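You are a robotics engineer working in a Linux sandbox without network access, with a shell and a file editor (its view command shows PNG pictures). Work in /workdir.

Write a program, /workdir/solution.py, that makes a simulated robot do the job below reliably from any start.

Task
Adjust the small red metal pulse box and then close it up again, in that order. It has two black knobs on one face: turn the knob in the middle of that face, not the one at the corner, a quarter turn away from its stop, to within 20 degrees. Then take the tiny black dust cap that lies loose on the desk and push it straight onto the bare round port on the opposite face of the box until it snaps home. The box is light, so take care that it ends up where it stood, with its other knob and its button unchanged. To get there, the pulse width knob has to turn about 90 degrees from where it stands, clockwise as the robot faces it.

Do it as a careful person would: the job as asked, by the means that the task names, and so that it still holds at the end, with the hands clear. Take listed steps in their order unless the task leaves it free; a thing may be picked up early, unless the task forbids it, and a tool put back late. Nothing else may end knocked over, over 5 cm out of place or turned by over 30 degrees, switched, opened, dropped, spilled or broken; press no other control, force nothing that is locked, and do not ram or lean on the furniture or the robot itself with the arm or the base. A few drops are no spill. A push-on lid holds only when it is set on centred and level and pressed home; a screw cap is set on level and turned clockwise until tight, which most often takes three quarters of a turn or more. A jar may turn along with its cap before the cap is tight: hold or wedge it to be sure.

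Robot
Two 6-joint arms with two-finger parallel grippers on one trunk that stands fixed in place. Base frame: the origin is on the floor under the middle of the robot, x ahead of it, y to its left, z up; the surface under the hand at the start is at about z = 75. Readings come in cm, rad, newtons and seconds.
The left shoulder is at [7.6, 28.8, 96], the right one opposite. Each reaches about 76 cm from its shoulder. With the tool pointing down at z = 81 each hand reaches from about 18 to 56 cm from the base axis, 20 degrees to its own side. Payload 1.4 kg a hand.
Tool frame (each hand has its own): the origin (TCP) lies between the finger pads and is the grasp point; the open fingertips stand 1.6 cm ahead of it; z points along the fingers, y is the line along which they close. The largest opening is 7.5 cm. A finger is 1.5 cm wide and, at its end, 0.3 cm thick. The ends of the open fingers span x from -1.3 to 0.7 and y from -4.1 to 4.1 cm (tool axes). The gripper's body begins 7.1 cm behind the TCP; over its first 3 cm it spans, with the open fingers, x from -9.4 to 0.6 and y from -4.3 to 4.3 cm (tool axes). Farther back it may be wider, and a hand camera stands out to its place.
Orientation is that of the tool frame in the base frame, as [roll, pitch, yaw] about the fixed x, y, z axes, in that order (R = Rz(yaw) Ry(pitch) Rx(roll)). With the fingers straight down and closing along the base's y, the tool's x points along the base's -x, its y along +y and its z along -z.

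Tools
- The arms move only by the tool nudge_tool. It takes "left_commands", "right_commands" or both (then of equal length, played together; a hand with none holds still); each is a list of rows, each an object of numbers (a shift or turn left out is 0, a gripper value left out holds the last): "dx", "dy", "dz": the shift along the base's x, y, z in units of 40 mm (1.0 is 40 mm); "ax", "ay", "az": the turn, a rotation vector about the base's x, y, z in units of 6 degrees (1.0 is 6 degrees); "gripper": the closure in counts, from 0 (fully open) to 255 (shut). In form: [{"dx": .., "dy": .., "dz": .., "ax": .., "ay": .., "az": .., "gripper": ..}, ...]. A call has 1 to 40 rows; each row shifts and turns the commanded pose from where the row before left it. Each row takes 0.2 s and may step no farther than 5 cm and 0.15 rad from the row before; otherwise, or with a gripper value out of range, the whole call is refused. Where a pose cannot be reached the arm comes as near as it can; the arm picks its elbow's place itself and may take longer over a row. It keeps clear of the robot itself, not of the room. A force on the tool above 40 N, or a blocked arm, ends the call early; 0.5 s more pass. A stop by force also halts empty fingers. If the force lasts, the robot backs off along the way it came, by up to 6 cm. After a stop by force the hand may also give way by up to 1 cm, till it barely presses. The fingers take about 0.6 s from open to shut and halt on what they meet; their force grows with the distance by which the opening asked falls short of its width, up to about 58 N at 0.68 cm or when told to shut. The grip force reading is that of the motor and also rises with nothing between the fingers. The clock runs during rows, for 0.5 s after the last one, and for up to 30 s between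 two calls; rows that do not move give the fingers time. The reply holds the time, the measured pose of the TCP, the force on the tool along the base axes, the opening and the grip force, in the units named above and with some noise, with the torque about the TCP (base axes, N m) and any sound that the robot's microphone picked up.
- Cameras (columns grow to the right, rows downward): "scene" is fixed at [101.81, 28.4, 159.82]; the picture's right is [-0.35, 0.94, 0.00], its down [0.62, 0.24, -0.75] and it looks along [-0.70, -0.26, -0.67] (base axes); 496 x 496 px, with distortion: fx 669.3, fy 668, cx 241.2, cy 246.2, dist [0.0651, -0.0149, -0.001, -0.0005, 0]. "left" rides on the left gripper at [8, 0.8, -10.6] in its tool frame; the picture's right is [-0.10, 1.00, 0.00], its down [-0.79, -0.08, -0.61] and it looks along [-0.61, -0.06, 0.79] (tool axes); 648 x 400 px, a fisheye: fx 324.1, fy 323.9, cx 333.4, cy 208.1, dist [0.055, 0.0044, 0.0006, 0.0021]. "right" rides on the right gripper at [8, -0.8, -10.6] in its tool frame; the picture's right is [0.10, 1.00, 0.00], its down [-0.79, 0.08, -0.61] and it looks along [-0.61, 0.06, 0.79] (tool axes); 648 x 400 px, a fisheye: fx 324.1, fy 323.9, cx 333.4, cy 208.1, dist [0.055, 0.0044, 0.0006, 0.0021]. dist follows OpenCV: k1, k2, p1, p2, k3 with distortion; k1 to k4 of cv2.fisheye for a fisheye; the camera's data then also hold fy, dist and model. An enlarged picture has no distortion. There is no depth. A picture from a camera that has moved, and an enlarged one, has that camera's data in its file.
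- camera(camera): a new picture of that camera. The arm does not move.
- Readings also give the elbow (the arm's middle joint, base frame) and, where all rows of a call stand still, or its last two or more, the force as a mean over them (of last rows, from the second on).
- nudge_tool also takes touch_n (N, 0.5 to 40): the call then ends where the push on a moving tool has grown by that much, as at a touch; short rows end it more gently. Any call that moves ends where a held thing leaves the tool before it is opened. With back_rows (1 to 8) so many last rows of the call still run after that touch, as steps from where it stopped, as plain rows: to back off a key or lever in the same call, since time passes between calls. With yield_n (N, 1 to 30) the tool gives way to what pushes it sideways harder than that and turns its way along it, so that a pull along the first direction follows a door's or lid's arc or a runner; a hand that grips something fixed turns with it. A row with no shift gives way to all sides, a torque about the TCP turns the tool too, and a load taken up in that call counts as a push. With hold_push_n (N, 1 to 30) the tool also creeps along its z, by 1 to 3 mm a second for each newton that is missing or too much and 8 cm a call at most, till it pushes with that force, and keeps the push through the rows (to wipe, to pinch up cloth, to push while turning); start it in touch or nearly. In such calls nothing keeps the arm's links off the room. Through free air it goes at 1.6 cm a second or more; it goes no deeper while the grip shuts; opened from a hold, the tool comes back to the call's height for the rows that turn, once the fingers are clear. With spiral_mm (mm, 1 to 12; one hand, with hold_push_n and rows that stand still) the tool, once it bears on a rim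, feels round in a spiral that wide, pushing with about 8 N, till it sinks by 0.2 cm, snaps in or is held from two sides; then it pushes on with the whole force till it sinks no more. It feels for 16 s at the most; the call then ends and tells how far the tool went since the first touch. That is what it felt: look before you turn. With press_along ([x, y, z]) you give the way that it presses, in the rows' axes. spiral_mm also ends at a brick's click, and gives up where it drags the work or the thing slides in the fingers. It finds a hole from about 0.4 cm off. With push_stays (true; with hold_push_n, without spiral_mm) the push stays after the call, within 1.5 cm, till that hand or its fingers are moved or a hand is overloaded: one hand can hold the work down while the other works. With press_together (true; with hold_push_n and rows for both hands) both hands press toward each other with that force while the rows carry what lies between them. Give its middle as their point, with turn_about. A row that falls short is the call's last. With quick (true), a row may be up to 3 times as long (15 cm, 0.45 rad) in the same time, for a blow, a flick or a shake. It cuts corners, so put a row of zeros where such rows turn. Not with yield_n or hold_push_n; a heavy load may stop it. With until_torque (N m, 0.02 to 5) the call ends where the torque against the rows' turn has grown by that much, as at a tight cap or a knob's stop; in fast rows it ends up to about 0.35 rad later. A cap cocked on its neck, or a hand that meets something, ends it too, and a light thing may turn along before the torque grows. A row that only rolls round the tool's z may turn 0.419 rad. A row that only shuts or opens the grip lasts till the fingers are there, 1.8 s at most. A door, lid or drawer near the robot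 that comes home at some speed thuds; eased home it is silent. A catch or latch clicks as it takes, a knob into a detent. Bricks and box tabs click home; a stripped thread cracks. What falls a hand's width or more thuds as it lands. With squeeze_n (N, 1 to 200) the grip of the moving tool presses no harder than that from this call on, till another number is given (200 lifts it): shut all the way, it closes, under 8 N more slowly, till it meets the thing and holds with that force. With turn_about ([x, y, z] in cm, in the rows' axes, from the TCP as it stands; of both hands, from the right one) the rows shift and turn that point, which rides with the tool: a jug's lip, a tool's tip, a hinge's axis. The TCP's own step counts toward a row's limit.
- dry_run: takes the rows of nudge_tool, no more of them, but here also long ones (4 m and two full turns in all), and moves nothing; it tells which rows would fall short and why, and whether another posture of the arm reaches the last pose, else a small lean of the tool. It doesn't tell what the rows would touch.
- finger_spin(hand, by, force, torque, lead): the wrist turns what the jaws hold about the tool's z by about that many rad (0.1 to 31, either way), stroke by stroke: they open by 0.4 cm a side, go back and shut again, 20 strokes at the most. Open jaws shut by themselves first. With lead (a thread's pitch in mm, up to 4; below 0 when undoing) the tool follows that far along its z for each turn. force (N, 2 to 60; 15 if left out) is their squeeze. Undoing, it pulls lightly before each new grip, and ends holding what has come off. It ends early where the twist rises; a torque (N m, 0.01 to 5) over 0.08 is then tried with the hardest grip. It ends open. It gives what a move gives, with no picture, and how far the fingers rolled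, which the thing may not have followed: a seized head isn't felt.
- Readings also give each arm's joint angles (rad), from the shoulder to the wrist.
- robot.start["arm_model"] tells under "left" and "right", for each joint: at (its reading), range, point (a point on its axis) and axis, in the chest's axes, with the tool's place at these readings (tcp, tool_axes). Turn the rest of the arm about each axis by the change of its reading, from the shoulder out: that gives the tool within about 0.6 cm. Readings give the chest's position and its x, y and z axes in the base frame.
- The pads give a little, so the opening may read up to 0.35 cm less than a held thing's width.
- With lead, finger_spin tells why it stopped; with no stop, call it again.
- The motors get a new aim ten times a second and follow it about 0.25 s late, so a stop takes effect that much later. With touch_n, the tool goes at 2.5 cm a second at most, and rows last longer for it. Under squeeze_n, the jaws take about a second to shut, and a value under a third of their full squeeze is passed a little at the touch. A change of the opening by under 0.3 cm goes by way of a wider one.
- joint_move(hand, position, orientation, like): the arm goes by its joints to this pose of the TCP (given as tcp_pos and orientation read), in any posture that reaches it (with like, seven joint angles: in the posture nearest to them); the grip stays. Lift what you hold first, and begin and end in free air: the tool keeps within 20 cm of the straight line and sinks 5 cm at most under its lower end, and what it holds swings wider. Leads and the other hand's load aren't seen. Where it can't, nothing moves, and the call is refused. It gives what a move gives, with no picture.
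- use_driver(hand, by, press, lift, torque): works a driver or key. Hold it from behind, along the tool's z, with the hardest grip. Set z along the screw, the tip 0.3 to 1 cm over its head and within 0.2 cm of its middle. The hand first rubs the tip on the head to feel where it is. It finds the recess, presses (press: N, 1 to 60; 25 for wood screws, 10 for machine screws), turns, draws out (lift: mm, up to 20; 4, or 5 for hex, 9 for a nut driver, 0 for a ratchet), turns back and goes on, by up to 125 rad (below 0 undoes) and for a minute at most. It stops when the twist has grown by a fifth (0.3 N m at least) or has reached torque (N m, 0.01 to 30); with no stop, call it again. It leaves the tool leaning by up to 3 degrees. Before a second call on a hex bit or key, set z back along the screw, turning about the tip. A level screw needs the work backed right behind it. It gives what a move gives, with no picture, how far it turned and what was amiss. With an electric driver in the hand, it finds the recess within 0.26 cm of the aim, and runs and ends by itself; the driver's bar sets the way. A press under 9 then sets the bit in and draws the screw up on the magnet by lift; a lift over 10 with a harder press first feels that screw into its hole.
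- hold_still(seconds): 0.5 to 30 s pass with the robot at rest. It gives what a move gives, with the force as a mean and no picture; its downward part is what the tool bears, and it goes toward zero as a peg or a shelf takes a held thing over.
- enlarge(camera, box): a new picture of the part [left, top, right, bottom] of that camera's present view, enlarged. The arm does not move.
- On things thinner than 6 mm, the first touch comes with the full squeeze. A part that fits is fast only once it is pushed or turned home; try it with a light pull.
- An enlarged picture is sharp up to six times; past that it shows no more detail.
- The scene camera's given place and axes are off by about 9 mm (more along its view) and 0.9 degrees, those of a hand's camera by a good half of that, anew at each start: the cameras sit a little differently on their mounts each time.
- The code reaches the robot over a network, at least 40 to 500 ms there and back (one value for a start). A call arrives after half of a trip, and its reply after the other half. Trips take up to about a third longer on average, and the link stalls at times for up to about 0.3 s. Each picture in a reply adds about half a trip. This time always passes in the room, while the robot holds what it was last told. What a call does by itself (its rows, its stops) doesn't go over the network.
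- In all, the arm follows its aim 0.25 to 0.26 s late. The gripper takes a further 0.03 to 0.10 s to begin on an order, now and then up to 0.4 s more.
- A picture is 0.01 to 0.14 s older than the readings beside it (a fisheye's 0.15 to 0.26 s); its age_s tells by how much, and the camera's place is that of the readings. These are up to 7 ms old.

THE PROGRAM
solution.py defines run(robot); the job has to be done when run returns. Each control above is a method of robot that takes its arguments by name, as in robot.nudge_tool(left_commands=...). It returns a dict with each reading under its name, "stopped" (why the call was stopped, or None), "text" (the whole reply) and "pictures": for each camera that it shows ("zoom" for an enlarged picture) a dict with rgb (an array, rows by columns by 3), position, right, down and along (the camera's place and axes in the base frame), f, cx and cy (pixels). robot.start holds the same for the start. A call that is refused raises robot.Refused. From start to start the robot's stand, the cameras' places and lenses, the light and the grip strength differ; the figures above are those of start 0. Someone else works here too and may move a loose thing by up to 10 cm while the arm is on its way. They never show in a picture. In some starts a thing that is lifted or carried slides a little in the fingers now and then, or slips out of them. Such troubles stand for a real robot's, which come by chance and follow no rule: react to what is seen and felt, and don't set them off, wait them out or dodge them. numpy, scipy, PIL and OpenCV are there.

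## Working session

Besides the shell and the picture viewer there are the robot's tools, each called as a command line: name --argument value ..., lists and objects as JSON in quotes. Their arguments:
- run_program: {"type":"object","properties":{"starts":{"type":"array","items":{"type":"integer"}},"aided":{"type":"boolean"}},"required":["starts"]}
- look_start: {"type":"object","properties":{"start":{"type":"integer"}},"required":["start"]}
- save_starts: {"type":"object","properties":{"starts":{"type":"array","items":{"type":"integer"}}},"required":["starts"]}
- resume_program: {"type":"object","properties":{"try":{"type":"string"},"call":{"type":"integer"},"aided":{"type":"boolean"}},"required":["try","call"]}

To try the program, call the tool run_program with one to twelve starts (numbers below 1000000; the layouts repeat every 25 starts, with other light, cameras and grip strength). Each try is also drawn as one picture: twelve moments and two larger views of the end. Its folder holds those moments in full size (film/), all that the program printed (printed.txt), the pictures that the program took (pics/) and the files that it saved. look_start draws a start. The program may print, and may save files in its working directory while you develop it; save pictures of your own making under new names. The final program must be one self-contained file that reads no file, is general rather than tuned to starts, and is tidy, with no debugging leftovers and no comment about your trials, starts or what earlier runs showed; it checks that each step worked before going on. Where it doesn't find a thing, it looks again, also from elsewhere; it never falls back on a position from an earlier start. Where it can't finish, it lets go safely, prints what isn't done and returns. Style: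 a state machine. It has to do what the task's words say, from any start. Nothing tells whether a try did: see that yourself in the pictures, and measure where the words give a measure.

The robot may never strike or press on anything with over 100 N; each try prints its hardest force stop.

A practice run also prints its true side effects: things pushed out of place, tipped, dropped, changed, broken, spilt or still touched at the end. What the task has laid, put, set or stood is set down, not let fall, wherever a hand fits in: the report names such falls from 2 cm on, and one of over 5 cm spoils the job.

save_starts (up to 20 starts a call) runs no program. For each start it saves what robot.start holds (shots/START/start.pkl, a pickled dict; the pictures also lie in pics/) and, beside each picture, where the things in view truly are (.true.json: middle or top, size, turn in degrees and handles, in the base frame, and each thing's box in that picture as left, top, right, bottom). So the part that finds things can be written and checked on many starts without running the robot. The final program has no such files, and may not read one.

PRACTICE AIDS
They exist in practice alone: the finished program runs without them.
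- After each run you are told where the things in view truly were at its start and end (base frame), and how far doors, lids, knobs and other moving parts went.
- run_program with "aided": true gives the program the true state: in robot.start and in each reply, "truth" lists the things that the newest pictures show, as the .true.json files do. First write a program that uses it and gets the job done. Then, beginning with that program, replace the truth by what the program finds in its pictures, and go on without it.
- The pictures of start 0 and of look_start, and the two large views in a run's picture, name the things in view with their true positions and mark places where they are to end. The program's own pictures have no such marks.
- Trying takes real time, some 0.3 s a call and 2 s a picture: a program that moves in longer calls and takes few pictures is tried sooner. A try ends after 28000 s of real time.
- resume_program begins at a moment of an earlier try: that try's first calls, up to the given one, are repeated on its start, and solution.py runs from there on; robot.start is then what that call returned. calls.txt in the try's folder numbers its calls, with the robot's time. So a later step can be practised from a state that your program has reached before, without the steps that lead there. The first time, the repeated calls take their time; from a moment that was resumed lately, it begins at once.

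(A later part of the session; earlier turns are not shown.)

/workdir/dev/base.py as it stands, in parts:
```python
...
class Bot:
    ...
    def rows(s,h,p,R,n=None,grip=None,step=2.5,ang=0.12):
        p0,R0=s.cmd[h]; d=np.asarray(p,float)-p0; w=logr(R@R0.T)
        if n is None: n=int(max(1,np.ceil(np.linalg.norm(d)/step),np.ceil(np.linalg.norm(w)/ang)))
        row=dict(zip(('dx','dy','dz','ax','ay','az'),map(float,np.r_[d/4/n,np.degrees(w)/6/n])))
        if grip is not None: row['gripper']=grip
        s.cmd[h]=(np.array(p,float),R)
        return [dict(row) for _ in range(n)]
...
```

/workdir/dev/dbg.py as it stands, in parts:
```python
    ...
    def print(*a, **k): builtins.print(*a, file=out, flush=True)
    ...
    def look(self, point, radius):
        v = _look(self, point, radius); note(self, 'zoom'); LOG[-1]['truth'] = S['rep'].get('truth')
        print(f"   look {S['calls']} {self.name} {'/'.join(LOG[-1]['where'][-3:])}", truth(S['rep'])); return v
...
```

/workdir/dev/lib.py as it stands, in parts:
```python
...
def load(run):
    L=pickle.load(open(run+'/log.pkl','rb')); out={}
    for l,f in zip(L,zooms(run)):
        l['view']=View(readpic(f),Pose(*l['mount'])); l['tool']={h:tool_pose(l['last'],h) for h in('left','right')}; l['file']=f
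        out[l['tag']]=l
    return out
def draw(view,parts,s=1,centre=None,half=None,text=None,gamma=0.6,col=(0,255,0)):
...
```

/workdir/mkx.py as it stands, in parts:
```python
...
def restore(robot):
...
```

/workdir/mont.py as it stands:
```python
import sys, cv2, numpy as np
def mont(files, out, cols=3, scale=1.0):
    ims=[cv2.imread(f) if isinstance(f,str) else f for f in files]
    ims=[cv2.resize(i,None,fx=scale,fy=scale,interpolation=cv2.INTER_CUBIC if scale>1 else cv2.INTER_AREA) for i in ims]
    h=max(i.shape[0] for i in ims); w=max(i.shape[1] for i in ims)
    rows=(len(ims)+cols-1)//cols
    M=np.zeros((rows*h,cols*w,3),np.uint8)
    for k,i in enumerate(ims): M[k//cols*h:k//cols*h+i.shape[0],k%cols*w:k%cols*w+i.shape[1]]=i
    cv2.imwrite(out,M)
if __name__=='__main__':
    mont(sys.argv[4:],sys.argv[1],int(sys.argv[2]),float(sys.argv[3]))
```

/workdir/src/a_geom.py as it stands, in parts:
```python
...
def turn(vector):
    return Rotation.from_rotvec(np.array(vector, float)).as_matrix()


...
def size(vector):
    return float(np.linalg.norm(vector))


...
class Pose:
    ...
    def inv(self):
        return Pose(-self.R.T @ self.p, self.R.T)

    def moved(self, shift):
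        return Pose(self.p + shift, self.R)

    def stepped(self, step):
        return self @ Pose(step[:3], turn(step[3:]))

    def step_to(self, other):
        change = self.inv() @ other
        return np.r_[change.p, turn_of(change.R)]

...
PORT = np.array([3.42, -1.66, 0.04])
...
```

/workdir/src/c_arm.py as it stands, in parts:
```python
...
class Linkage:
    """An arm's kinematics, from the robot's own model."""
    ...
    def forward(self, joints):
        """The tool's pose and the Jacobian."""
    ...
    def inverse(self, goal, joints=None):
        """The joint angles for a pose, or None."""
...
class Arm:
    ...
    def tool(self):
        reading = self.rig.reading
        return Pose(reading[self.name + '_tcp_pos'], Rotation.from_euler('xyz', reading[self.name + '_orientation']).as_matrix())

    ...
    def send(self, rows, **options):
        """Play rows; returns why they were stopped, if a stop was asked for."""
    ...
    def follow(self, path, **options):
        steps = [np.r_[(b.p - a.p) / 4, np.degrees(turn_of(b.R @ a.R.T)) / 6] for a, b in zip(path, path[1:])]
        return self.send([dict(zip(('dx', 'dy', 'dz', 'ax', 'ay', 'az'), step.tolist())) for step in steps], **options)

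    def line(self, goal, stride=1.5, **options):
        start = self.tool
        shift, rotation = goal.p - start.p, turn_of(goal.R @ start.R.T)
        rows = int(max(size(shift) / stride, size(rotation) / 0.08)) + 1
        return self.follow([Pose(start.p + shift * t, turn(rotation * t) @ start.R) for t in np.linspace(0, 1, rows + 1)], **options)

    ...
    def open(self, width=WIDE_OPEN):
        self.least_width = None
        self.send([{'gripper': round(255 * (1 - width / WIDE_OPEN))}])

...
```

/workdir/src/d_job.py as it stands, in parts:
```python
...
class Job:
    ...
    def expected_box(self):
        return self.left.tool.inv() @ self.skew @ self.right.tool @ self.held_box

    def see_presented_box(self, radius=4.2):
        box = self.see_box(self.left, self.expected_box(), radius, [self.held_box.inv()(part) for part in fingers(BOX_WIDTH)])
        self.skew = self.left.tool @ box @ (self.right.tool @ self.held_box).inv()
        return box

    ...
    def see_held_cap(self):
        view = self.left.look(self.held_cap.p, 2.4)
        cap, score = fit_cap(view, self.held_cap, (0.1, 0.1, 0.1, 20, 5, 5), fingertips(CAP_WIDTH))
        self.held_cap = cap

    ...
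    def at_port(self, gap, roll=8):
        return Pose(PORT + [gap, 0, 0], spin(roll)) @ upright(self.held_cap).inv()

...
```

```bash
cd /workdir; ls runs | tail -2; grep -E "^R|heard|stopped" runs/014*/out.txt | cut -c1-250
```

```text
013_start6
014_start4
R aim [0.15, 0] after 8 [ 0.23  0.03 -0.04] <[ 0.57 -0.01  2.34] [-54.6  85.4  82. ]>
R   push [0.19 0.14 0.07]  [-0. -2.  0.]
R   push [0.1  0.36 0.22]  [ 3.  1. -1.]
R   push [-0.09  0.37  0.36]  [ 3.  1. -1.]
R   push [-0.2   0.38  0.39]  [5. 2. 0.]
R   push [-0.26  0.36  0.45]  [5. 0. 1.]
R   push [-0.35  0.35  0.45]  [ 6.  2. -0.]
R   push [-0.36  0.35  0.48]  [ 6.  2. -1.]
R pushed [-0.13  0.25  0.47] <[ 0.57 -0.    2.33] [-55.1  86.2  80.2]>
R   pull [-0.39  0.24  0.54] 0.75 [-0. -1.  1.]
R   pull [-0.31  0.06  0.55] 0.75 [-3. -1.  0.]
R   pull [ 0.08 -0.03  0.53] 0.75 [-3. -2.  1.]
R   pull [0.5  0.07 0.06] 0.75 [-4. -2. -1.]
R pulled [ 0.36  0.3  -0.03] <[0.59 0.02 2.31] [-53.6  88.5  79.6]>
R aim [0, 0.15] after 5 [ 0.25 -0.25  0.17] <[0.59 0.01 2.3 ] [-54.8  87.4  79.4]>
R   push [-0.03 -0.3   0.12]  [ 7.  5. -1.]
R   push [-0.09 -0.22  0.17]  [ 5.  2. -0.]
R   push [-0.14 -0.24  0.2 ]  [ 4.  2. -1.]
R   push [-0.13 -0.3   0.28]  [ 6.  3. -1.]
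R   push [-0.18 -0.3   0.26]  [ 6.  1. -1.]
R   push [-0.22 -0.28  0.26]  [ 7.  2. -0.]
R   push [-0.2  -0.32  0.27]  [ 9.  3. -0.]
R pushed [-0.13 -0.3   0.24] <[0.59 0.   2.31] [-54.3  87.3  79.7]>
R   pull [-0.08 -0.29  0.27] 0.75 [ 1. -2.  2.]
R   pull [-0.03 -0.27  0.16] 0.75 [-2. -2.  1.]
R   pull [ 0.04 -0.31  0.05] 0.75 [-3. -2. -0.]
R   pull [ 0.11 -0.35 -0.06] 0.75 [-7. -3.  0.]
R   pull [ 0.3  -0.23 -0.17] 0.75 [-3. -2. -1.]
R   pull [ 0.85 -0.41 -0.14] 0.75 [-5. -1. -2.]
R pulled [ 0.69 -0.16 -0.19] <[0.58 0.02 2.33] [-53.1  89.3  78.3]>
R aim [0, 0.3] after 14 [ 0.22 -0.05  0.24] <[0.58 0.02 2.31] [-54.3  88.8  77.2]>
R   push [0.1  0.05 0.6 ]  [ 1.  0. -2.]
R   push [0.04 0.05 0.87]  [ 2.  2. -0.]
R   push [-0.26  0.09  1.21]  [ 2.  2. -2.]
R   push [-0.58  0.14  1.13]  [ 4.  1. -1.]
R   push [-0.95  0.13  1.1 ]  [ 3.  1. -1.]
R   push [-1.15  0.12  1.06]  [ 4.  1. -0.]
R   push [-1.42  0.11  1.11]  [ 4.  2. -1.]
R pushed [-1.35 -0.02  1.18] <[0.58 0.01 2.31] [-54.1  88.   78.2]>
R   pull [-1.23 -0.16  1.25] 0.75 [-1. -0.  0.]
R   pull [-1.13 -0.27  1.21] 0.75 [-4. -1.  0.]
R   pull [-0.71 -0.24  1.11] 0.75 [-4. -2.  1.]
R   pull [-0.23 -0.36  0.95] 0.75 [-4. -2. -0.]
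R   pull [ 0.25 -0.35  0.85] 0.75 [-5. -2. -0.]
R   pull [ 0.77 -0.37  0.9 ] 0.75 [-7. -4.  0.]
R pulled [ 0.58 -0.16  0.91] <[0.58 0.03 2.33] [-51.9  90.6  75.9]>
R aim [-0.3, 0] after 17 [ 0.18 -0.43  0.02] <[0.59 0.01 2.31] [-52.9  89.4  76.9]>
R   push [ 0.09 -0.43  0.41]  [3. 2. 1.]
R   push [-0.19 -0.46  0.34]  [ 4.  2. -1.]
R   push [-0.47 -0.44  0.47]  [ 3.  1. -0.]
R   push [-0.75 -0.47  0.4 ]  [ 4.  1. -1.]
R   push [-0.85 -0.48  0.34]  [ 5.  2. -1.]
R   push [-0.9  -0.6   0.38]  [ 5.  2. -1.]
R   push [-0.99 -0.79  0.39]  [ 4.  0. -0.]
R pushed [-0.94 -0.84  0.35] <[0.56 0.   2.33] [-52.8  88.4  75.1]>
R   pull [-0.86 -0.92  0.34] 0.75 [-3. -3.  0.]
R   pull [-0.84 -0.87 -0.14] 0.75 [-4. -2. -2.]
R   pull [-0.55 -0.97 -0.18] 0.75 [-4. -2. -0.]
R   pull [ 0.03 -0.96 -0.13] 0.75 [-4. -2. -0.]
R   pull [ 0.47 -0.97 -0.14] 0.75 [-4. -2. -0.]
R pulled [ 0.36 -0.77 -0.16] <[ 0.57 -0.01  2.33] [-52.3  87.4  78.2]>
```

```bash
cd /workdir
grep -E "look|^R (pushed|aim)" runs/014*/out.txt | grep -B3 -A1 "R pushed" | cut -c1-60 | grep look | awk '{print $2,$3}' | tr '\n' ' '; python - <<'E'
exec(open('/workdir/dev/lib.py').read())
L=load('runs/014_start4'); ims=[];T=list(L)
for i,t in enumerate(T):
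    if L[t]['h']=='right':
        ims+=[draw(L[T[i-1]]['view'],[],text=str(T[i-1])),draw(L[t]['view'],[],text=str(t))]
mont(ims,'v/a.png',4,0.7)
E
```

```text
21 left 22 left 23 right 46 left 47 left 48 right 82 left 83 left 84 right 121 left 122 left 123 right 
```

View /workdir/v/a.png

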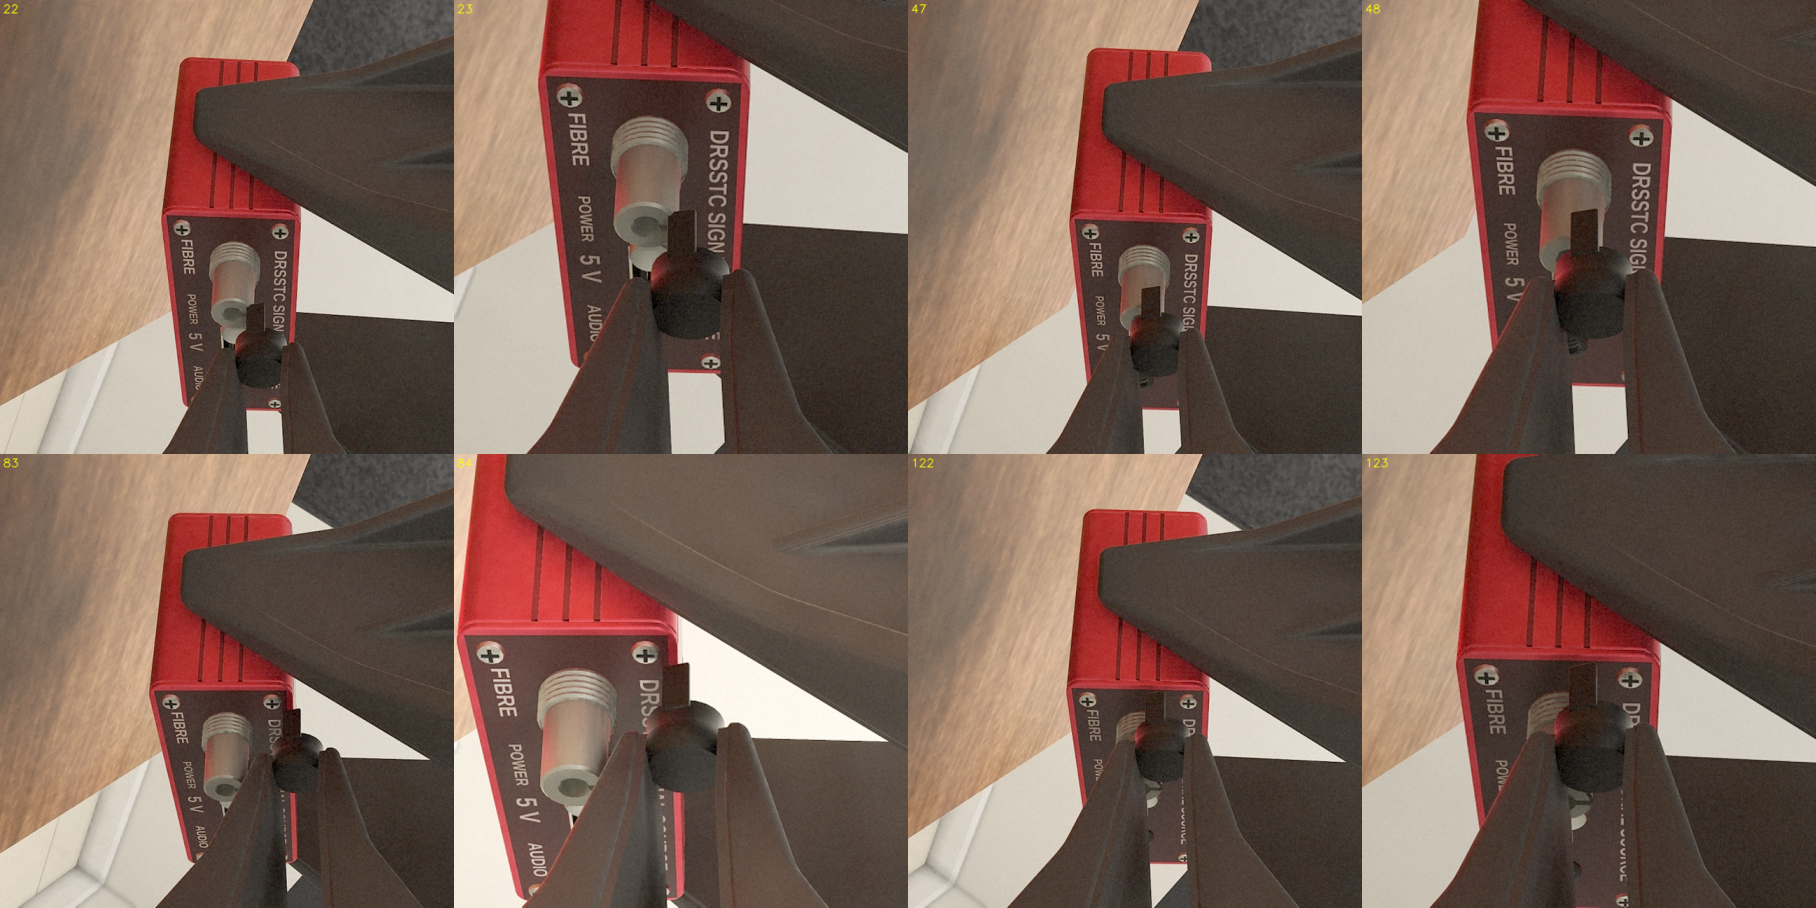

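```bash
cd /workdir && cat > an4.py <<'E'
exec(open('/workdir/dev/lib.py').read())
out=pickle.load(open('runs/012_start4/x1.pkl','rb'))
K=Linkage(pickle.load(open('shots/4/start.pkl','rb')),'left')
ims=[]
for name in('port','cap'):
    i0=[i for i,o in enumerate(out) if o[0]==name][0]; rows=out[i0:i0+106]
    P0=Pose(rows[0][2],rows[0][3]); q0=K.inverse(P0,rows[0][4]); c=np.zeros(6); QC=[];Q=[];T=[]
    for tag,cmd,p,R,q,F,M,t in rows:
        c=c+cmd; QC.append(K.inverse(Pose(P0.p+c[:3],turn(np.radians(c[3:]))@P0.R),q0)-q0); Q.append(K.inverse(Pose(p,R),q0)-q0)
        J=K.forward(q0)[1]; T.append(J.T@np.r_[np.array(F)/100,M])
    QC,Q,T=np.array(QC)*1000,np.array(Q)*1000,np.array(T)
    print(name,np.linalg.norm(J[:3],axis=0))
    for j in range(6):
        im=np.full((300,900,3),255,'u1')
        for y in range(-50,51,10): cv2.line(im,(0,150-3*y),(900,150-3*y),(220,220,220) if y else (150,150,150))
        k=np.polyfit(QC[:,j]-Q[:,j],-T[:,j],1); print(j,'Nm/rad',round(k[0]*1000,1),'resid mrad',np.std((-T[:,j]-k[1])/k[0]-(QC[:,j]-Q[:,j])).round(1))
        for A,col in((QC[:,j],(255,0,0)),(Q[:,j],(0,0,255)),(Q[:,j]+(-T[:,j]-k[1])/k[0],(0,170,0))):
            cv2.polylines(im,[np.c_[np.arange(len(A))*8.4,150-3*A].astype(np.int32)],False,col,1,cv2.LINE_AA)
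        cv2.putText(im,f'{name} j{j}',(4,18),0,0.6,(0,0,0)); ims.append(im)
cv2.imwrite('v/a.png',np.hstack([np.vstack(ims[:6]),np.vstack(ims[6:])]))
E
python an4.py
```

```text
port [49.265 47.838 45.864 21.141 17.191  4.398]
0 Nm/rad 69.6 resid mrad 4.6
1 Nm/rad 65.0 resid mrad 6.3
2 Nm/rad 58.0 resid mrad 7.1
3 Nm/rad -14.5 resid mrad 12.8
4 Nm/rad -13.3 resid mrad 16.1
5 Nm/rad 2.4 resid mrad 15.5
cap [52.8   52.71  42.982 24.469 16.755  4.398]
0 Nm/rad 38.2 resid mrad 6.8
1 Nm/rad -17.2 resid mrad 36.9
2 Nm/rad 105.7 resid mrad 9.4
3 Nm/rad -102.6 resid mrad 8.6
4 Nm/rad -0.8 resid mrad 109.0
5 Nm/rad 14.7 resid mrad 6.8
```

View /workdir/v/a.png

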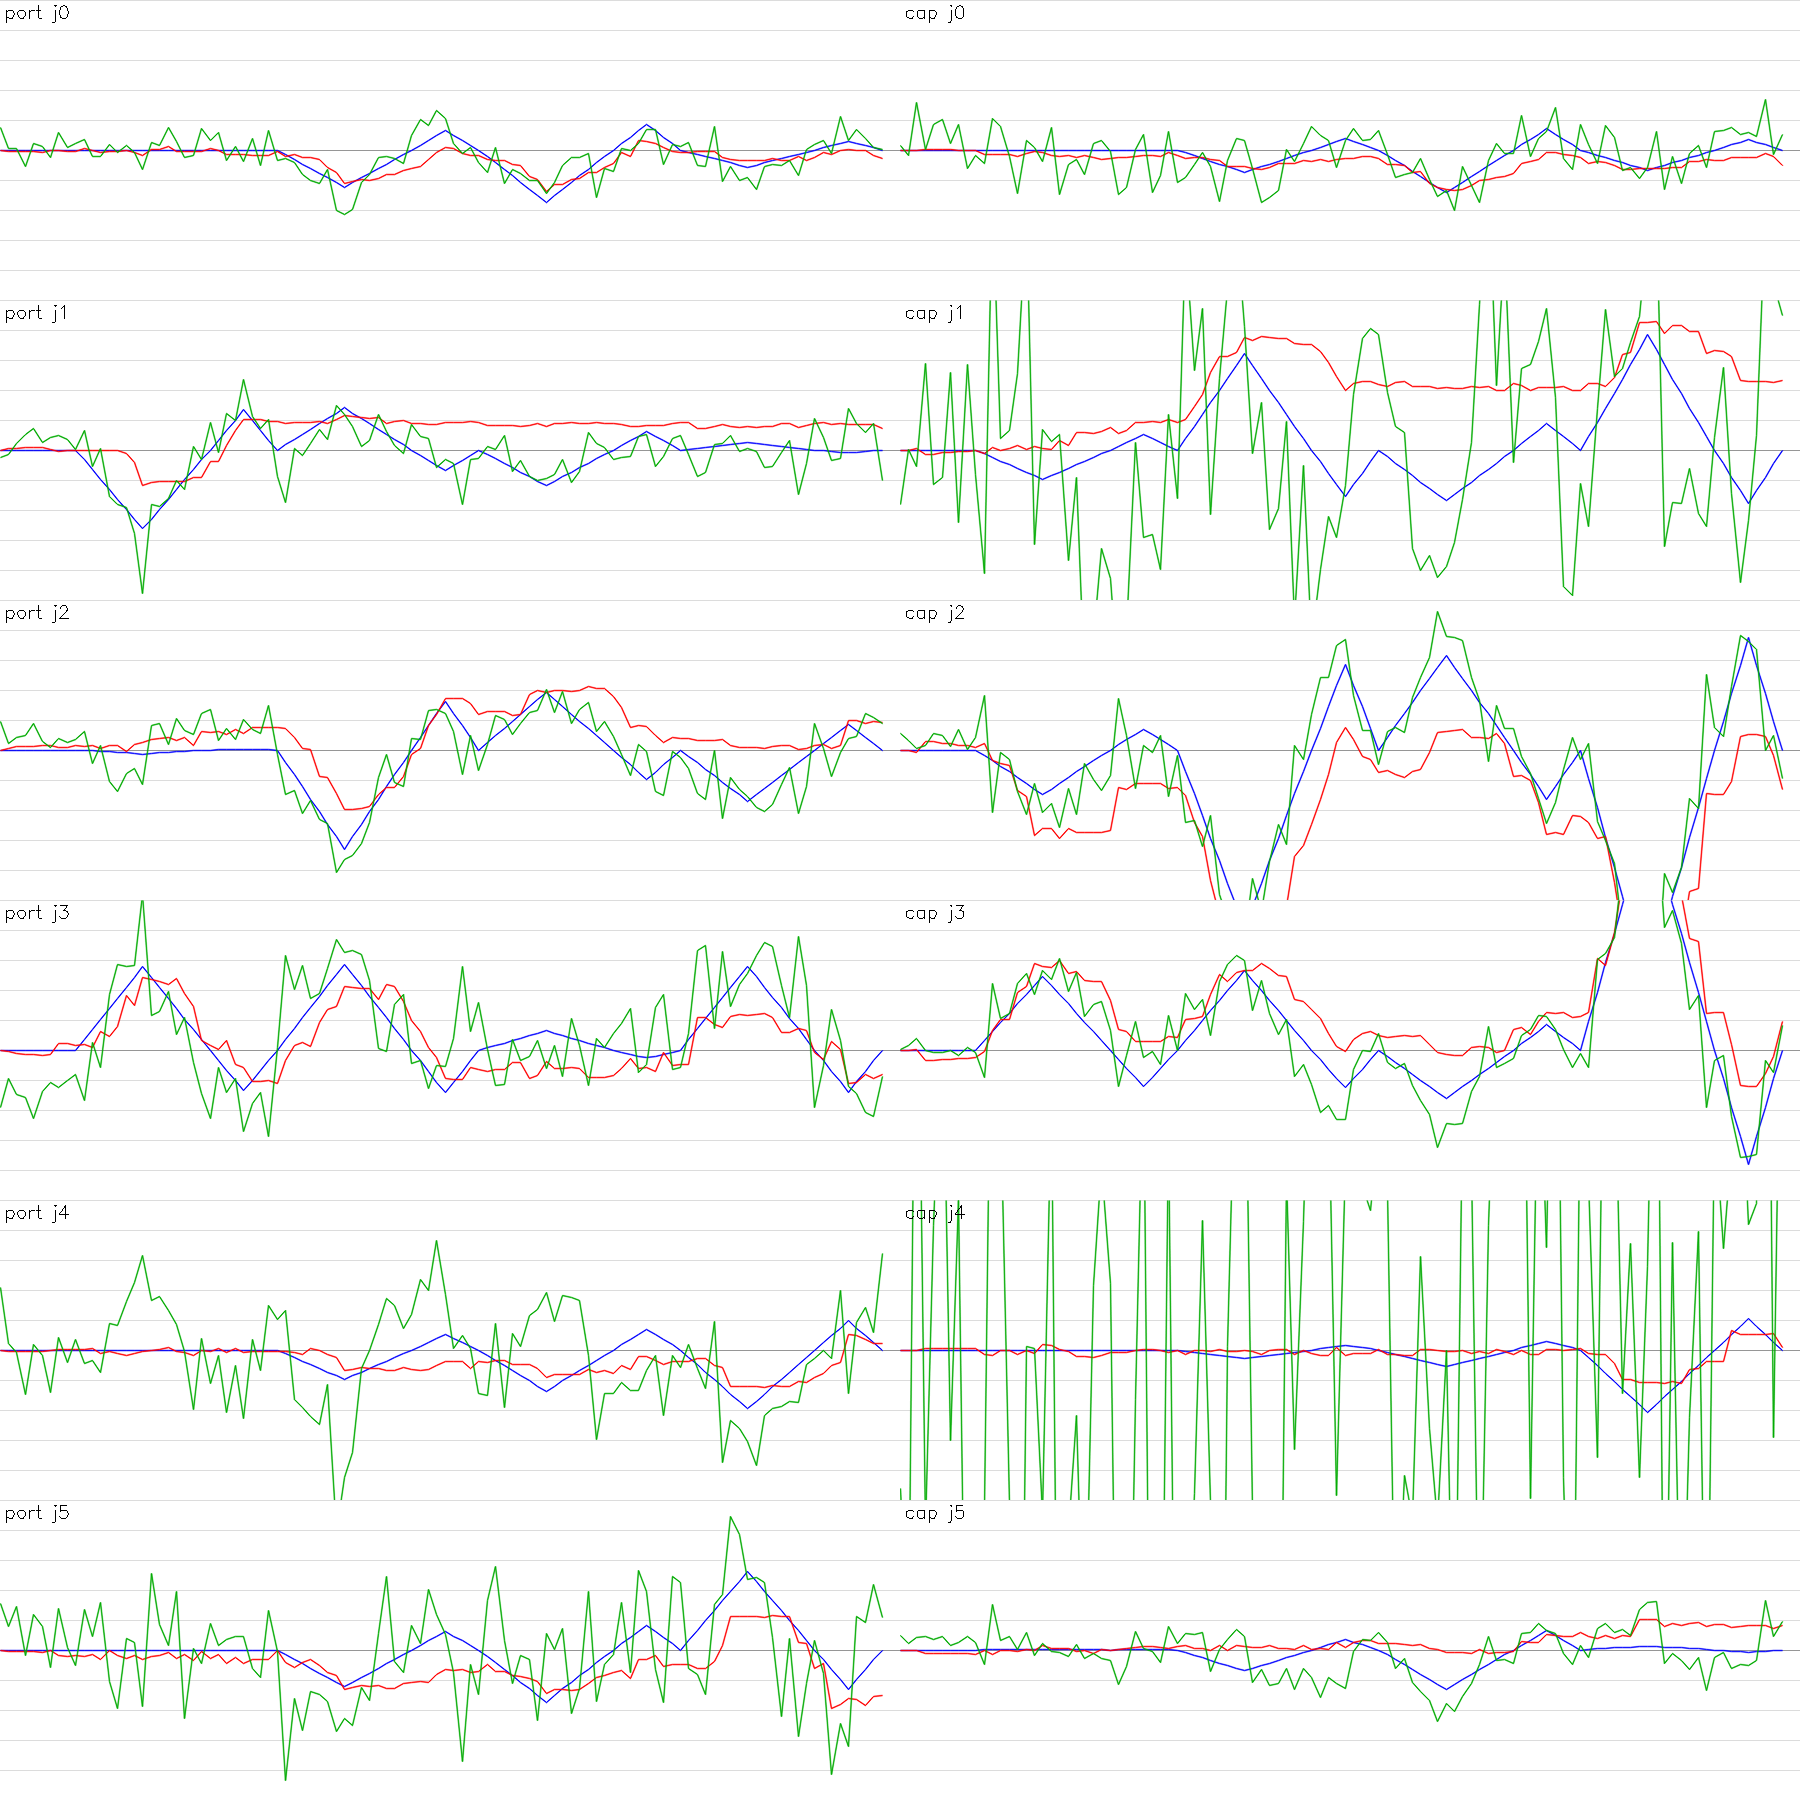

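```bash
cd /workdir && sed -i "s/^PORT = .*/PORT = np.array([3.35, -1.62, 0.045])/" src/a_geom.py && sed -i "s/\[:400\])/[:600])/" dev/dbg.py && cat > dev/x4.py <<'E'
def run(robot):
    job = restore(robot); left = job.left
    def cap_now(): return job.expected_box().inv() @ job.held_cap
    def report(tag, cap=True):
        job.see_presented_box()
        if cap: job.see_held_cap()
        print('R', tag, (cap_now().p - PORT).round(2), job.held_cap, left.width)
    for trial in range(6):
        goal = job.at_port(0.3)
        left.line(left.tool @ job.expected_box() @ goal.moved([0.8, 0, 0]))
        left.line(left.tool @ job.expected_box() @ goal)
        for j in range(2):
            job.see_presented_box()
            for k in range(8):
                miss = goal.p - job.expected_box().inv().p
                if size(miss[1:]) < 0.1 and abs(miss[0]) < 0.15: break
                left.line(left.tool.moved(left.tool.R @ job.expected_box().R @ miss * 0.7))
        report(f'aim', False)
        way = left.tool.R @ -job.held_cap.R[:, 0]
        for n in range(2):
            left.send([{}] * 5, hold_push_n=10, spiral_mm=4, press_along=way.tolist())
            report('spiral')
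            if cap_now().p[0] < PORT[0] - 0.65: break
        for k in range(7):
            left.line(left.tool.moved(-0.6 * way), 0.2)
            print('R   pull', (cap_now().p - PORT).round(2), left.width, np.round((left.tool.R @ job.expected_box().R).T @ job.rig.reading['left_ft_force']))
            if cap_now().p[0] > PORT[0] + 0.3: break
        report('pulled')
        if left.width < 0.3: return
E
python mkx.py 011_start4 273 dev/x4.py
```

```text
(no output)
```

resume_program --try "011_start4" --call 273 --aided true

```text
start 4: the program ran to its end; ended at 432 s after 49 calls; force stops 1, the hardest at 40 N; side effects: interrupter was pushed out of place; interrupter is still touched; pulse cap is still touched; picture: runs/015_start4/film.png
truly, at the start (base frame, cm): pulse width knob middle [35.8, -13.0, 76.2], turned to 0.0 degrees (shut 0.0, open 270.0); pulse box fibre port middle [41.3, -14.8, 76.2], turned 90.0 degrees; green plug middle [44.0, 0.9, 75.3], turned -143.0 degrees; gate transformer board middle [37.9, -5.7, 76.4], turned -5.0 degrees; transformer wire middle [42.6, -3.5, 75.3]; transformer wire middle [42.8, -3.6, 75.3]; driver dust cap middle [46.0, -3.8, 75.8], turned -89.0 degrees; pulse rate knob middle [35.9, -11.4, 76.2], turned to 0.0 degrees (shut 0.0, open 270.0); pulse box dust cap middle [52.0, 5.0, 75.5], turned 180.0 degrees; driver board middle [49.5, -4.0, 76.0], turned 1.0 degrees; red pulse box middle [38.5, -13.1, 76.1], turned 0.0 degrees; 4A gate lead plug middle [54.8, -4.7, 75.3], turned 160.0 degrees; 3A gate lead plug middle [55.3, -6.0, 75.3], turned 137.0 degrees; 2A gate lead plug middle [57.3, -6.3, 75.3], turned -38.0 degrees; 1A gate lead plug middle [57.1, -8.0, 75.3],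 turned 155.0 degrees; audio jack plug middle [57.9, -8.5, 76.0], turned -5.0 degrees
truly, at the end (base frame, cm): pulse width knob middle [47.2, -28.6, 77.7], turned to 90.0 degrees (shut 0.0, open 270.0); pulse box fibre port middle [47.2, -22.8, 77.9], turned -162.0 degrees; red pulse box middle [46.4, -26.0, 77.8], turned 107.0 degrees; pulse box dust cap middle [47.7, -21.4, 80.5], turned 21.0 degrees; pulse box power button middle [46.1, -23.5, 78.0], slid to -0.0 (shut 0.0, open 0.2); pulse rate knob middle [45.7, -29.0, 77.9], turned to 0.0 degrees (shut 0.0, open 270.0); black twist tie middle [58.5, -13.1, 75.5]; white phono tail middle [59.4, -12.6, 75.5]; yellow-ringed fibre plug's bayonet sleeve middle [61.2, -17.6, 75.9], turned to 0.0 degrees (shut 90.0, open 0.0); red phono tail middle [59.6, -12.4, 75.5]; phase switch middle [49.1, -5.1, 75.7], slid to 0.0 (shut 0.0, open 0.2); audio jack plug middle [57.9, -8.5, 76.0], turned -5.0 degrees; yellow-ringed fibre plug middle [62.4, -17.4, 75.8], turned 96.0 degrees; 1A gate lead plug middle [57.1, -8.0, 75.3], turned 155.0 degrees; black audio lead middle [61.5, -13.4, 75.2]; driver dust cap middle [46.0, -3.8, 75.8], turned -89.0 degrees
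truly, parts that move: pulse width knob turns from 0 (shut) to 270 (open) degrees: 0 at the start, 0 to 90 on the way, 90 at the end; pulse rate knob turns from 0 (shut) to 270 (open) degrees: 0 at the start, 0 to 0 on the way, 0 at the end; pulse box power button slides from 0 (shut) to 2 (open) mm: -0 at the start, -0 to -0 on the way, -0 at the end; phase switch slides from 0 (shut) to 2 (open) mm: 0 at the start, 0 to 0 on the way, 0 at the end; yellow-ringed fibre plug's bayonet sleeve turns from 90 (shut) to 0 (open) degrees: 0 at the start, 0 to 0 on the way, 0 at the end
^^^^^^^^^^^^
  File "solution.py", line 470, in send
    raise Blocked(f'the {self.name} arm: {stopped}')
<run_path>.Blocked: the left arm: stopped in row 2 (left hand): the force on the tool passed its limit at 40 N (the readings are from after the stop); the commanded pose is now the measured one
```

```bash
cd /workdir; ls runs | tail -1; grep -E "^R|heard|stopped|spiral|Error|Trouble" runs/015*/out.txt | sed -e "s/{'hold.*\]}//" -e 's/^ *//' | cut -c1-500
```

```text
015_start4
R aim [0.4  0.01 0.03] <[0.57 0.01 2.32] [-56.4  85.7  81. ]> 0.75
.15 t372 l n5 [ 39.85 -10.55  80.66] F[0.7, 0.6, 0.0] w0.75 g45.7 q[ 39  46 115 -38  39 -81]   the left tool went since the first touch: [0.76, -1.67, -0.78] | stopped in row 5 (left hand): it sank and bears again, or is held from two sides; the commanded pose is now the measured one
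R spiral [-0.38  0.36 -0.45] <[0.58 0.03 2.31] [-53.   90.2  76.6]> 0.75
.18 t382 l n5 [ 41.69 -13.95  79.67] F[2.5, -0.3, -0.8] w0.75 g45.7 q[ 41  54 105 -39  39 -80]   the left tool went since the first touch: [1.14, -1.97, -0.58] | stopped in row 5 (left hand): it sank and bears again, or is held from two sides; the commanded pose is now the measured one
R spiral [-0.47  0.85 -0.34] <[0.58 0.01 2.32] [-54.4  87.4  78.5]> 0.75
R   pull [-0.33  0.82 -0.93] 0.75 [-4. -3. -1.]
R   pull [ 0.19  0.95 -0.84] 0.75 [-3. -2. -1.]
R   pull [ 0.74  0.81 -0.65] 0.75 [-3. -2. -2.]
R pulled [ 0.86  1.02 -0.7 ] <[0.59 0.   2.31] [-54.5  87.3  79.2]> 0.75
R aim [ 0.29  0.05 -0.02] <[0.59 0.   2.31] [-54.5  87.3  79.2]> 0.75
.33 t407 l n5 [ 44.1  -17.07  79.13] F[1.4, -0.2, -1.4] w0.75 g45.9 q[ 41  67  96 -62  39 -73]   the left tool went since the first touch: [0.94, -1.78, -0.07] | stopped in row 5 (left hand): it sank and bears again, or is held from two sides; the commanded pose is now the measured one
R spiral [-0.07  0.23  0.39] <[ 0.57 -0.01  2.34] [-53.9  87.3  79.3]> 0.75
.36 t417 l n5 [ 46.03 -20.67  79.01] F[-0.4, 0.4, -0.4] w0.75 g46.5 q[ 43  74  82 -57  40 -73]   the left tool went since the first touch: [0.96, -2.09, 0.03] | stopped in row 5 (left hand): it sank and bears again, or is held from two sides; the commanded pose is now the measured one
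R spiral [-0.93  0.54  0.58] <[ 0.56 -0.02  2.34] [-54.6  84.5  81. ]> 0.75
R   pull [-0.77  0.5   0.3 ] 0.75 [-3. -4. -2.]
R   pull [-0.06  0.58 -0.64] 0.75 [-3. -3. -4.]
R   pull [ 0.5   0.54 -0.61] 0.75 [-4. -2. -2.]
R pulled [ 0.55  0.85 -0.62] <[0.57 0.   2.33] [-54.4  87.4  78. ]> 0.75
.49 t432 l n2 [ 47.14 -19.24  80.27] F[4.0, -2.8, -1.3] w0.75 g45.9 q[ 41  81  78 -76  38 -68]   the left forearm leant on something, up to 47 N | hardest press of base, trunk or arm so far: 47 N | stops so far: 1, the hardest at 40 N | stopped in row 2 (left hand): the force on the tool passed its limit at 40 N (the readings are from after the stop); the commanded pose is now the measured one
raise Blocked(f'the {self.name} arm: {stopped}')
<run_path>.Blocked: the left arm: stopped in row 2 (left hand): the force on the tool passed its limit at 40 N (the readings are from after the stop); the commanded pose is now the measured one
```

```bash
cd /workdir
cat > dev/x5.py <<'E'
def run(robot):
    job = restore(robot); left = job.left; rng = np.random.default_rng(1)
    def cap_now(): return (job.expected_box().inv() @ job.held_cap).p - PORT
    def report(tag, cap=False):
        job.see_presented_box()
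        if cap: job.see_held_cap()
        print('R', tag, cap_now().round(2), 'SNAP' if 'snap' in job.rig.reading['text'] else '', job.held_cap if cap else '', job.right.tool.p)
        return cap_now()
    def roll(dz):
        q = left.linkage.inverse(left.tool, left.joints); e = np.eye(6)[5]
        a, b = left.linkage.forward(q)[0], left.linkage.forward(q + 0.01 * e)[0]
        s = (left.tool.R @ job.expected_box().R[:, 2]) @ (b(job.held_cap.p) - a(job.held_cap.p)) / 0.01
        ang = dz / s; n = int(abs(ang) / 0.02) + 2
        left.follow([left.linkage.forward(q + e * ang * t)[0] for t in np.linspace(0, 1, n)])
    def go(at, tol, tries=8, turn_too=True):
        for k in range(tries):
            miss = np.array(at) - cap_now()
            if (np.abs(miss) < tol).all(): break
            goal = left.tool @ job.expected_box() @ job.at_port(0, 0).moved(at)
            step = left.tool.step_to(goal)
            left.line(left.tool.stepped(step * 0.6), 0.2)
    for trial in range(5):
        y0 = [0, 0.15, -0.15, 0.25, -0.25][trial]
        go([0.5, 0, 0.7], [0.2, 0.2, 0.2]); report('front', True)
        for j in range(4):
            go([-0.25, y0, 0.7], [0.08, 0.08, 0.2]); c = report('side')
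            if (np.abs(c - [-0.25, y0, 0.7]) < [0.12, 0.1, 0.25]).all(): break
        for k in range(16):
            if abs(c[2]) > 0.05:
                roll(-np.clip(c[2], -0.4, 0.4)); c = report('roll')
            else:
                left.line(left.tool.moved(left.tool.R @ job.expected_box().R[:, 0] * -0.15)); c = report('push')
            if c[0] < -0.7: break
        job.right.look(job.held_box(PORT), 2)
        for k in range(8):
            left.line(left.tool.moved(left.tool.R @ job.expected_box().R[:, 0] * 0.5), 0.2)
            print('R   pull', cap_now().round(2), left.width, np.round((left.tool.R @ job.expected_box().R).T @ job.rig.reading['left_ft_force']), job.right.tool.p)
            if cap_now()[0] > 0.3: break
        if cap_now()[0] < 0.3: return
E
python mkx.py 011_start4 273 dev/x5.py
```

```text
(no output)
```

resume_program --try "011_start4" --call 273 --aided true

```text
start 4: the program ran to its end; ended at 610 s after 210 calls; force stops 0; side effects: interrupter was pushed out of place; interrupter is still touched; pulse cap is still touched; picture: runs/016_start4/film.png
truly, at the start (base frame, cm): pulse width knob middle [35.8, -13.0, 76.2], turned to 0.0 degrees (shut 0.0, open 270.0); pulse box fibre port middle [41.3, -14.8, 76.2], turned 90.0 degrees; green plug middle [44.0, 0.9, 75.3], turned -143.0 degrees; gate transformer board middle [37.9, -5.7, 76.4], turned -5.0 degrees; transformer wire middle [42.6, -3.5, 75.3]; transformer wire middle [42.8, -3.6, 75.3]; driver dust cap middle [46.0, -3.8, 75.8], turned -89.0 degrees; pulse rate knob middle [35.9, -11.4, 76.2], turned to 0.0 degrees (shut 0.0, open 270.0); pulse box dust cap middle [52.0, 5.0, 75.5], turned 180.0 degrees; driver board middle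 [49.5, -4.0, 76.0], turned 1.0 degrees; red pulse box middle [38.5, -13.1, 76.1], turned 0.0 degrees; 4A gate lead plug middle [54.8, -4.7, 75.3], turned 160.0 degrees; 3A gate lead plug middle [55.3, -6.0, 75.3], turned 137.0 degrees; 2A gate lead plug middle [57.3, -6.3, 75.3], turned -38.0 degrees; 1A gate lead plug middle [57.1, -8.0, 75.3], turned 155.0 degrees; audio jack plug middle [57.9, -8.5, 76.0], turned -5.0 degrees
truly, at the end (base frame, cm): pulse width knob middle [39.4, -15.1, 78.5], turned to 90.0 degrees (shut 0.0, open 270.0); pulse box fibre port middle [39.5, -10.0, 81.1], turned -154.0 degrees; red pulse box middle [38.8, -12.9, 79.9], turned 108.0 degrees; pulse box dust cap middle [39.2, -8.4, 81.3], turned 44.0 degrees; pulse rate knob middle [38.0, -15.8, 78.8], turned to 0.0 degrees (shut 0.0, open 270.0); gate transformer board middle [37.9, -5.7, 76.4], turned -5.0 degrees; transformer wire middle [42.6, -3.5, 75.3]; transformer wire middle [42.8, -3.6, 75.3]; driver dust cap middle [46.0, -3.8, 75.8], turned -89.0 degrees; green plug middle [44.0, 0.9, 75.3], turned -143.0 degrees; phase switch middle [49.1, -5.1, 75.7], slid to 0.0 (shut 0.0, open 0.2); driver board middle [49.5, -4.0, 76.0], turned 1.0 degrees; 4A gate lead plug middle [54.8, -4.7, 75.3], turned 160.0 degrees; 3A gate lead plug middle [55.3, -6.0, 75.3], turned 137.0 degrees; 1A gate lead plug middle [57.1, -8.0, 75.3], turned 155.0 degrees; 2A gate lead plug middle [57.3, -6.3, 75.3], turned -38.0 degrees
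truly, parts that move: pulse width knob turns from 0 (shut) to 270 (open) degrees: 0 at the start, 0 to 90 on the way, 90 at the end; pulse rate knob turns from 0 (shut) to 270 (open) degrees: 0 at the start, 0 to 0 on the way, 0 at the end; pulse box power button slides from 0 (shut) to 2 (open) mm: -0 at the start, -0 to -0 on the way, -0 at the end; phase switch slides from 0 (shut) to 2 (open) mm: 0 at the start, 0 to 0 on the way, 0 at the end
```

```bash
cd /workdir; ls runs | tail -1; grep -E "^R|heard|stopped|spiral|Error|Trouble" runs/016*/out.txt | sed -e "s/{'hold.*\]}//" -e 's/^ *//' | cut -c1-200
```

```text
016_start4
R front [0.36 0.03 0.5 ]  <[0.59 0.01 2.31] [-54.9  87.4  79.6]> [ 38.86 -12.75  80.52]
R side [-0.13 -0.17  0.81]   [ 38.86 -12.74  80.51]
R side [-0.26  0.06  0.57]   [ 38.86 -12.74  80.51]
R roll [-0.37  0.03  0.15]   [ 38.86 -12.74  80.51]
R roll [-0.41  0.06 -0.02]   [ 38.86 -12.74  80.51]
R push [-0.41  0.06  0.01]   [ 38.86 -12.74  80.5 ]
R push [-0.54  0.05  0.03]   [ 38.86 -12.74  80.5 ]
R push [-0.66  0.03 -0.  ]   [ 38.86 -12.75  80.5 ]
.28 t384 l n1 [38.64 -7.82 82.42] F[-3.7, 3.8, 1.2] w0.75 g45.6 q[ 37  37 119 -23  39 -88]   heard: snap
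R push [-0.76  0.01 -0.04] SNAP  [ 38.87 -12.78  80.49]
R   pull [-0.69 -0.07 -0.02] 0.75 [-2. -1.  0.] [ 38.87 -12.79  80.49]
R   pull [-0.63 -0.26  0.01] 0.75 [-3. -1.  0.] [ 38.72 -12.6   80.56]
R   pull [-0.53 -0.25 -0.  ] 0.75 [-9. -3. -0.] [ 38.62 -12.39  80.63]
.34 t392 l n3 [38.28 -6.53 82.93] F[3.5, -3.3, -4.0] w0.75 g45.1 q[ 36  35 121 -22  38 -89]   heard: pop
R   pull [ 0.22 -0.21 -0.26] 0.75 [-6. -3. -0.] [ 38.6  -12.46  80.62]
R   pull [ 0.61 -0.23 -0.4 ] 0.75 [-3. -0.  1.] [ 38.61 -12.47  80.61]
R front [0.46 0.01 0.89]  <[0.57 0.01 2.32] [-55.   87.3  78.1]> [ 38.65 -12.48  80.62]
R side [-0.2   0.11  0.86]   [ 38.7  -12.48  80.63]
R roll [-0.24  0.16  0.43]   [ 38.72 -12.49  80.63]
R roll [-0.25  0.16  0.31]   [ 38.72 -12.49  80.63]
R roll [-0.24  0.16  0.32]   [ 38.74 -12.51  80.61]
R roll [-0.24  0.26  0.14]   [ 38.74 -12.52  80.61]
R roll [-0.21  0.4  -0.1 ]   [ 38.76 -12.51  80.61]
R roll [-0.19  0.49 -0.53]   [ 38.77 -12.51  80.61]
R roll [-0.24  0.36 -0.33]   [ 38.78 -12.51  80.61]
R roll [-0.28  0.32 -0.37]   [ 38.81 -12.51  80.61]
R roll [-0.33  0.26 -0.34]   [ 38.82 -12.53  80.61]
R roll [-0.37  0.19 -0.15]   [ 38.8  -12.55  80.62]
R roll [-0.33  0.17 -0.16]   [ 38.81 -12.55  80.62]
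R roll [-0.35  0.19 -0.17]   [ 38.82 -12.56  80.62]
R roll [-0.32  0.2  -0.2 ]   [ 38.82 -12.56  80.63]
R roll [-0.26  0.18 -0.21]   [ 38.81 -12.58  80.63]
R roll [-0.27  0.19 -0.22]   [ 38.79 -12.59  80.64]
R roll [-0.26  0.18 -0.24]   [ 38.79 -12.61  80.65]
R   pull [-0.22  0.14 -0.2 ] 0.75 [-3. -2. -1.] [ 38.81 -12.61  80.65]
R   pull [0.25 0.28 0.26] 0.75 [-4. -2.  0.] [ 38.81 -12.61  80.65]
R   pull [0.75 0.25 0.69] 0.75 [-4. -2.  1.] [ 38.81 -12.61  80.65]
R front [ 0.52 -0.13  0.8 ]  <[0.57 0.01 2.33] [-53.4  89.2  75.5]> [ 38.82 -12.61  80.65]
R side [-0.3  -0.16  0.61]   [ 38.83 -12.61  80.64]
R roll [-0.3  -0.07  0.19]   [ 38.84 -12.62  80.64]
R roll [-0.29  0.02 -0.02]   [ 38.85 -12.61  80.64]
R push [-0.28  0.02 -0.04]   [ 38.85 -12.61  80.64]
R push [-0.34  0.07 -0.13]   [ 38.85 -12.62  80.64]
R roll [-0.38  0.05 -0.02]   [ 38.86 -12.61  80.64]
R push [-0.45  0.02  0.02]   [ 38.86 -12.61  80.63]
R push [-0.54  0.06 -0.1 ]   [ 38.86 -12.63  80.63]
R roll [-0.61  0.06 -0.01]   [ 38.86 -12.62  80.63]
R push [-0.65  0.01  0.01]   [ 38.86 -12.63  80.62]
R push [-0.65  0.02  0.01]   [ 38.86 -12.64  80.62]
.123 t499 l n1 [38.65 -7.75 82.59] F[-0.1, 1.3, 0.5] w0.75 g45.4 q[ 37  37 118 -21  39 -90]   heard: snap
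R push [-0.77  0.02 -0.04] SNAP  [ 38.88 -12.72  80.59]
R   pull [-0.76 -0.08 -0.04] 0.75 [-1. -1.  1.] [ 38.87 -12.69  80.6 ]
R   pull [-0.67 -0.27 -0.05] 0.75 [-4. -2.  2.] [ 38.84 -12.58  80.64]
R   pull [-0.62 -0.27 -0.06] 0.75 [-5. -2.  1.] [ 38.76 -12.31  80.73]
.129 t506 l n3 [38.53 -6.64 83.01] F[2.0, -2.0, -1.7] w0.75 g45.1 q[ 36  35 120 -20  39 -92]   heard: pop
R   pull [-0.   -0.19 -0.16] 0.75 [-3. -1.  1.] [ 38.77 -12.36  80.69]
R   pull [ 0.59 -0.11 -0.26] 0.75 [-1.  1. -1.] [ 38.77 -12.38  80.68]
R front [ 0.5  -0.02  0.61]  <[0.58 0.   2.32] [-51.6  89.8  74.9]> [ 38.79 -12.4   80.68]
R side [-0.22  0.23  0.89]   [ 38.8  -12.44  80.65]
R roll [-0.28  0.25  0.48]   [ 38.81 -12.45  80.65]
R roll [-0.28  0.2   0.48]   [ 38.79 -12.46  80.64]
R roll [-0.25  0.15  0.34]   [ 38.78 -12.47  80.63]
R roll [-0.22  0.48 -0.44]   [ 38.81 -12.46  80.62]
R roll [-0.23  0.44 -0.45]   [ 38.82 -12.47  80.62]
R roll [-0.31  0.45 -0.31]   [ 38.83 -12.47  80.62]
R roll [-0.31  0.41 -0.04]   [ 38.83 -12.48  80.61]
R push [-0.31  0.39 -0.01]   [ 38.83 -12.48  80.61]
R push [-0.39  0.39 -0.04]   [ 38.84 -12.5   80.61]
R push [-0.45  0.4  -0.03]   [ 38.84 -12.51  80.6 ]
R push [-0.54  0.4  -0.05]   [ 38.85 -12.52  80.6 ]
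R push [-0.68  0.41 -0.04]   [ 38.88 -12.52  80.59]
R push [-0.81  0.42 -0.04]   [ 38.88 -12.53  80.59]
R   pull [-0.72  0.31 -0.  ] 0.75 [-2. -2.  1.] [ 38.89 -12.53  80.58]
R   pull [-0.56  0.16 -0.  ] 0.75 [-4. -2.  1.] [ 38.89 -12.53  80.58]
R   pull [-0.06  0.22 -0.38] 0.75 [-4. -2. -0.] [ 38.88 -12.53  80.58]
R   pull [ 0.49  0.22 -0.44] 0.75 [-4. -1.  0.] [ 38.88 -12.54  80.58]
R front [0.53 0.2  0.77]  <[0.59 0.02 2.3 ] [-49.3  91.7  72.2]> [ 38.89 -12.54  80.58]
R side [-0.24 -0.26  0.73]   [ 38.89 -12.55  80.58]
R roll [-0.27 -0.31  0.41]   [ 38.9  -12.55  80.6 ]
R roll [-0.26 -0.39  0.28]   [ 38.88 -12.56  80.6 ]
R roll [-0.24 -0.37  0.03]   [ 38.88 -12.56  80.6 ]
R push [-0.24 -0.36  0.02]   [ 38.89 -12.56  80.6 ]
R push [-0.28 -0.36  0.03]   [ 38.89 -12.56  80.59]
R push [-0.36 -0.38  0.08]   [ 38.91 -12.55  80.59]
R roll [-0.44 -0.37  0.04]   [ 38.91 -12.56  80.59]
R push [-0.51 -0.36  0.01]   [ 38.94 -12.55  80.58]
R push [-0.57 -0.35  0.  ]   [ 38.95 -12.55  80.58]
R push [-0.69 -0.36 -0.02]   [ 38.98 -12.58  80.55]
R push [-0.7  -0.36 -0.03]   [ 39.01 -12.66  80.53]
R push [-0.75 -0.34 -0.05]   [ 39.04 -12.72  80.48]
R   pull [-0.69 -0.44 -0.  ] 0.75 [-1. -0.  1.] [ 39.04 -12.73  80.48]
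R   pull [-0.43 -0.61 -0.12] 0.75 [-6. -2.  1.] [ 39.   -12.73  80.48]
R   pull [ 0.02 -0.63 -0.18] 0.75 [-3. -1.  1.] [ 39.   -12.74  80.48]
R   pull [ 0.4  -0.67 -0.57] 0.75 [-6. -3.  1.] [ 39.   -12.73  80.48]
```

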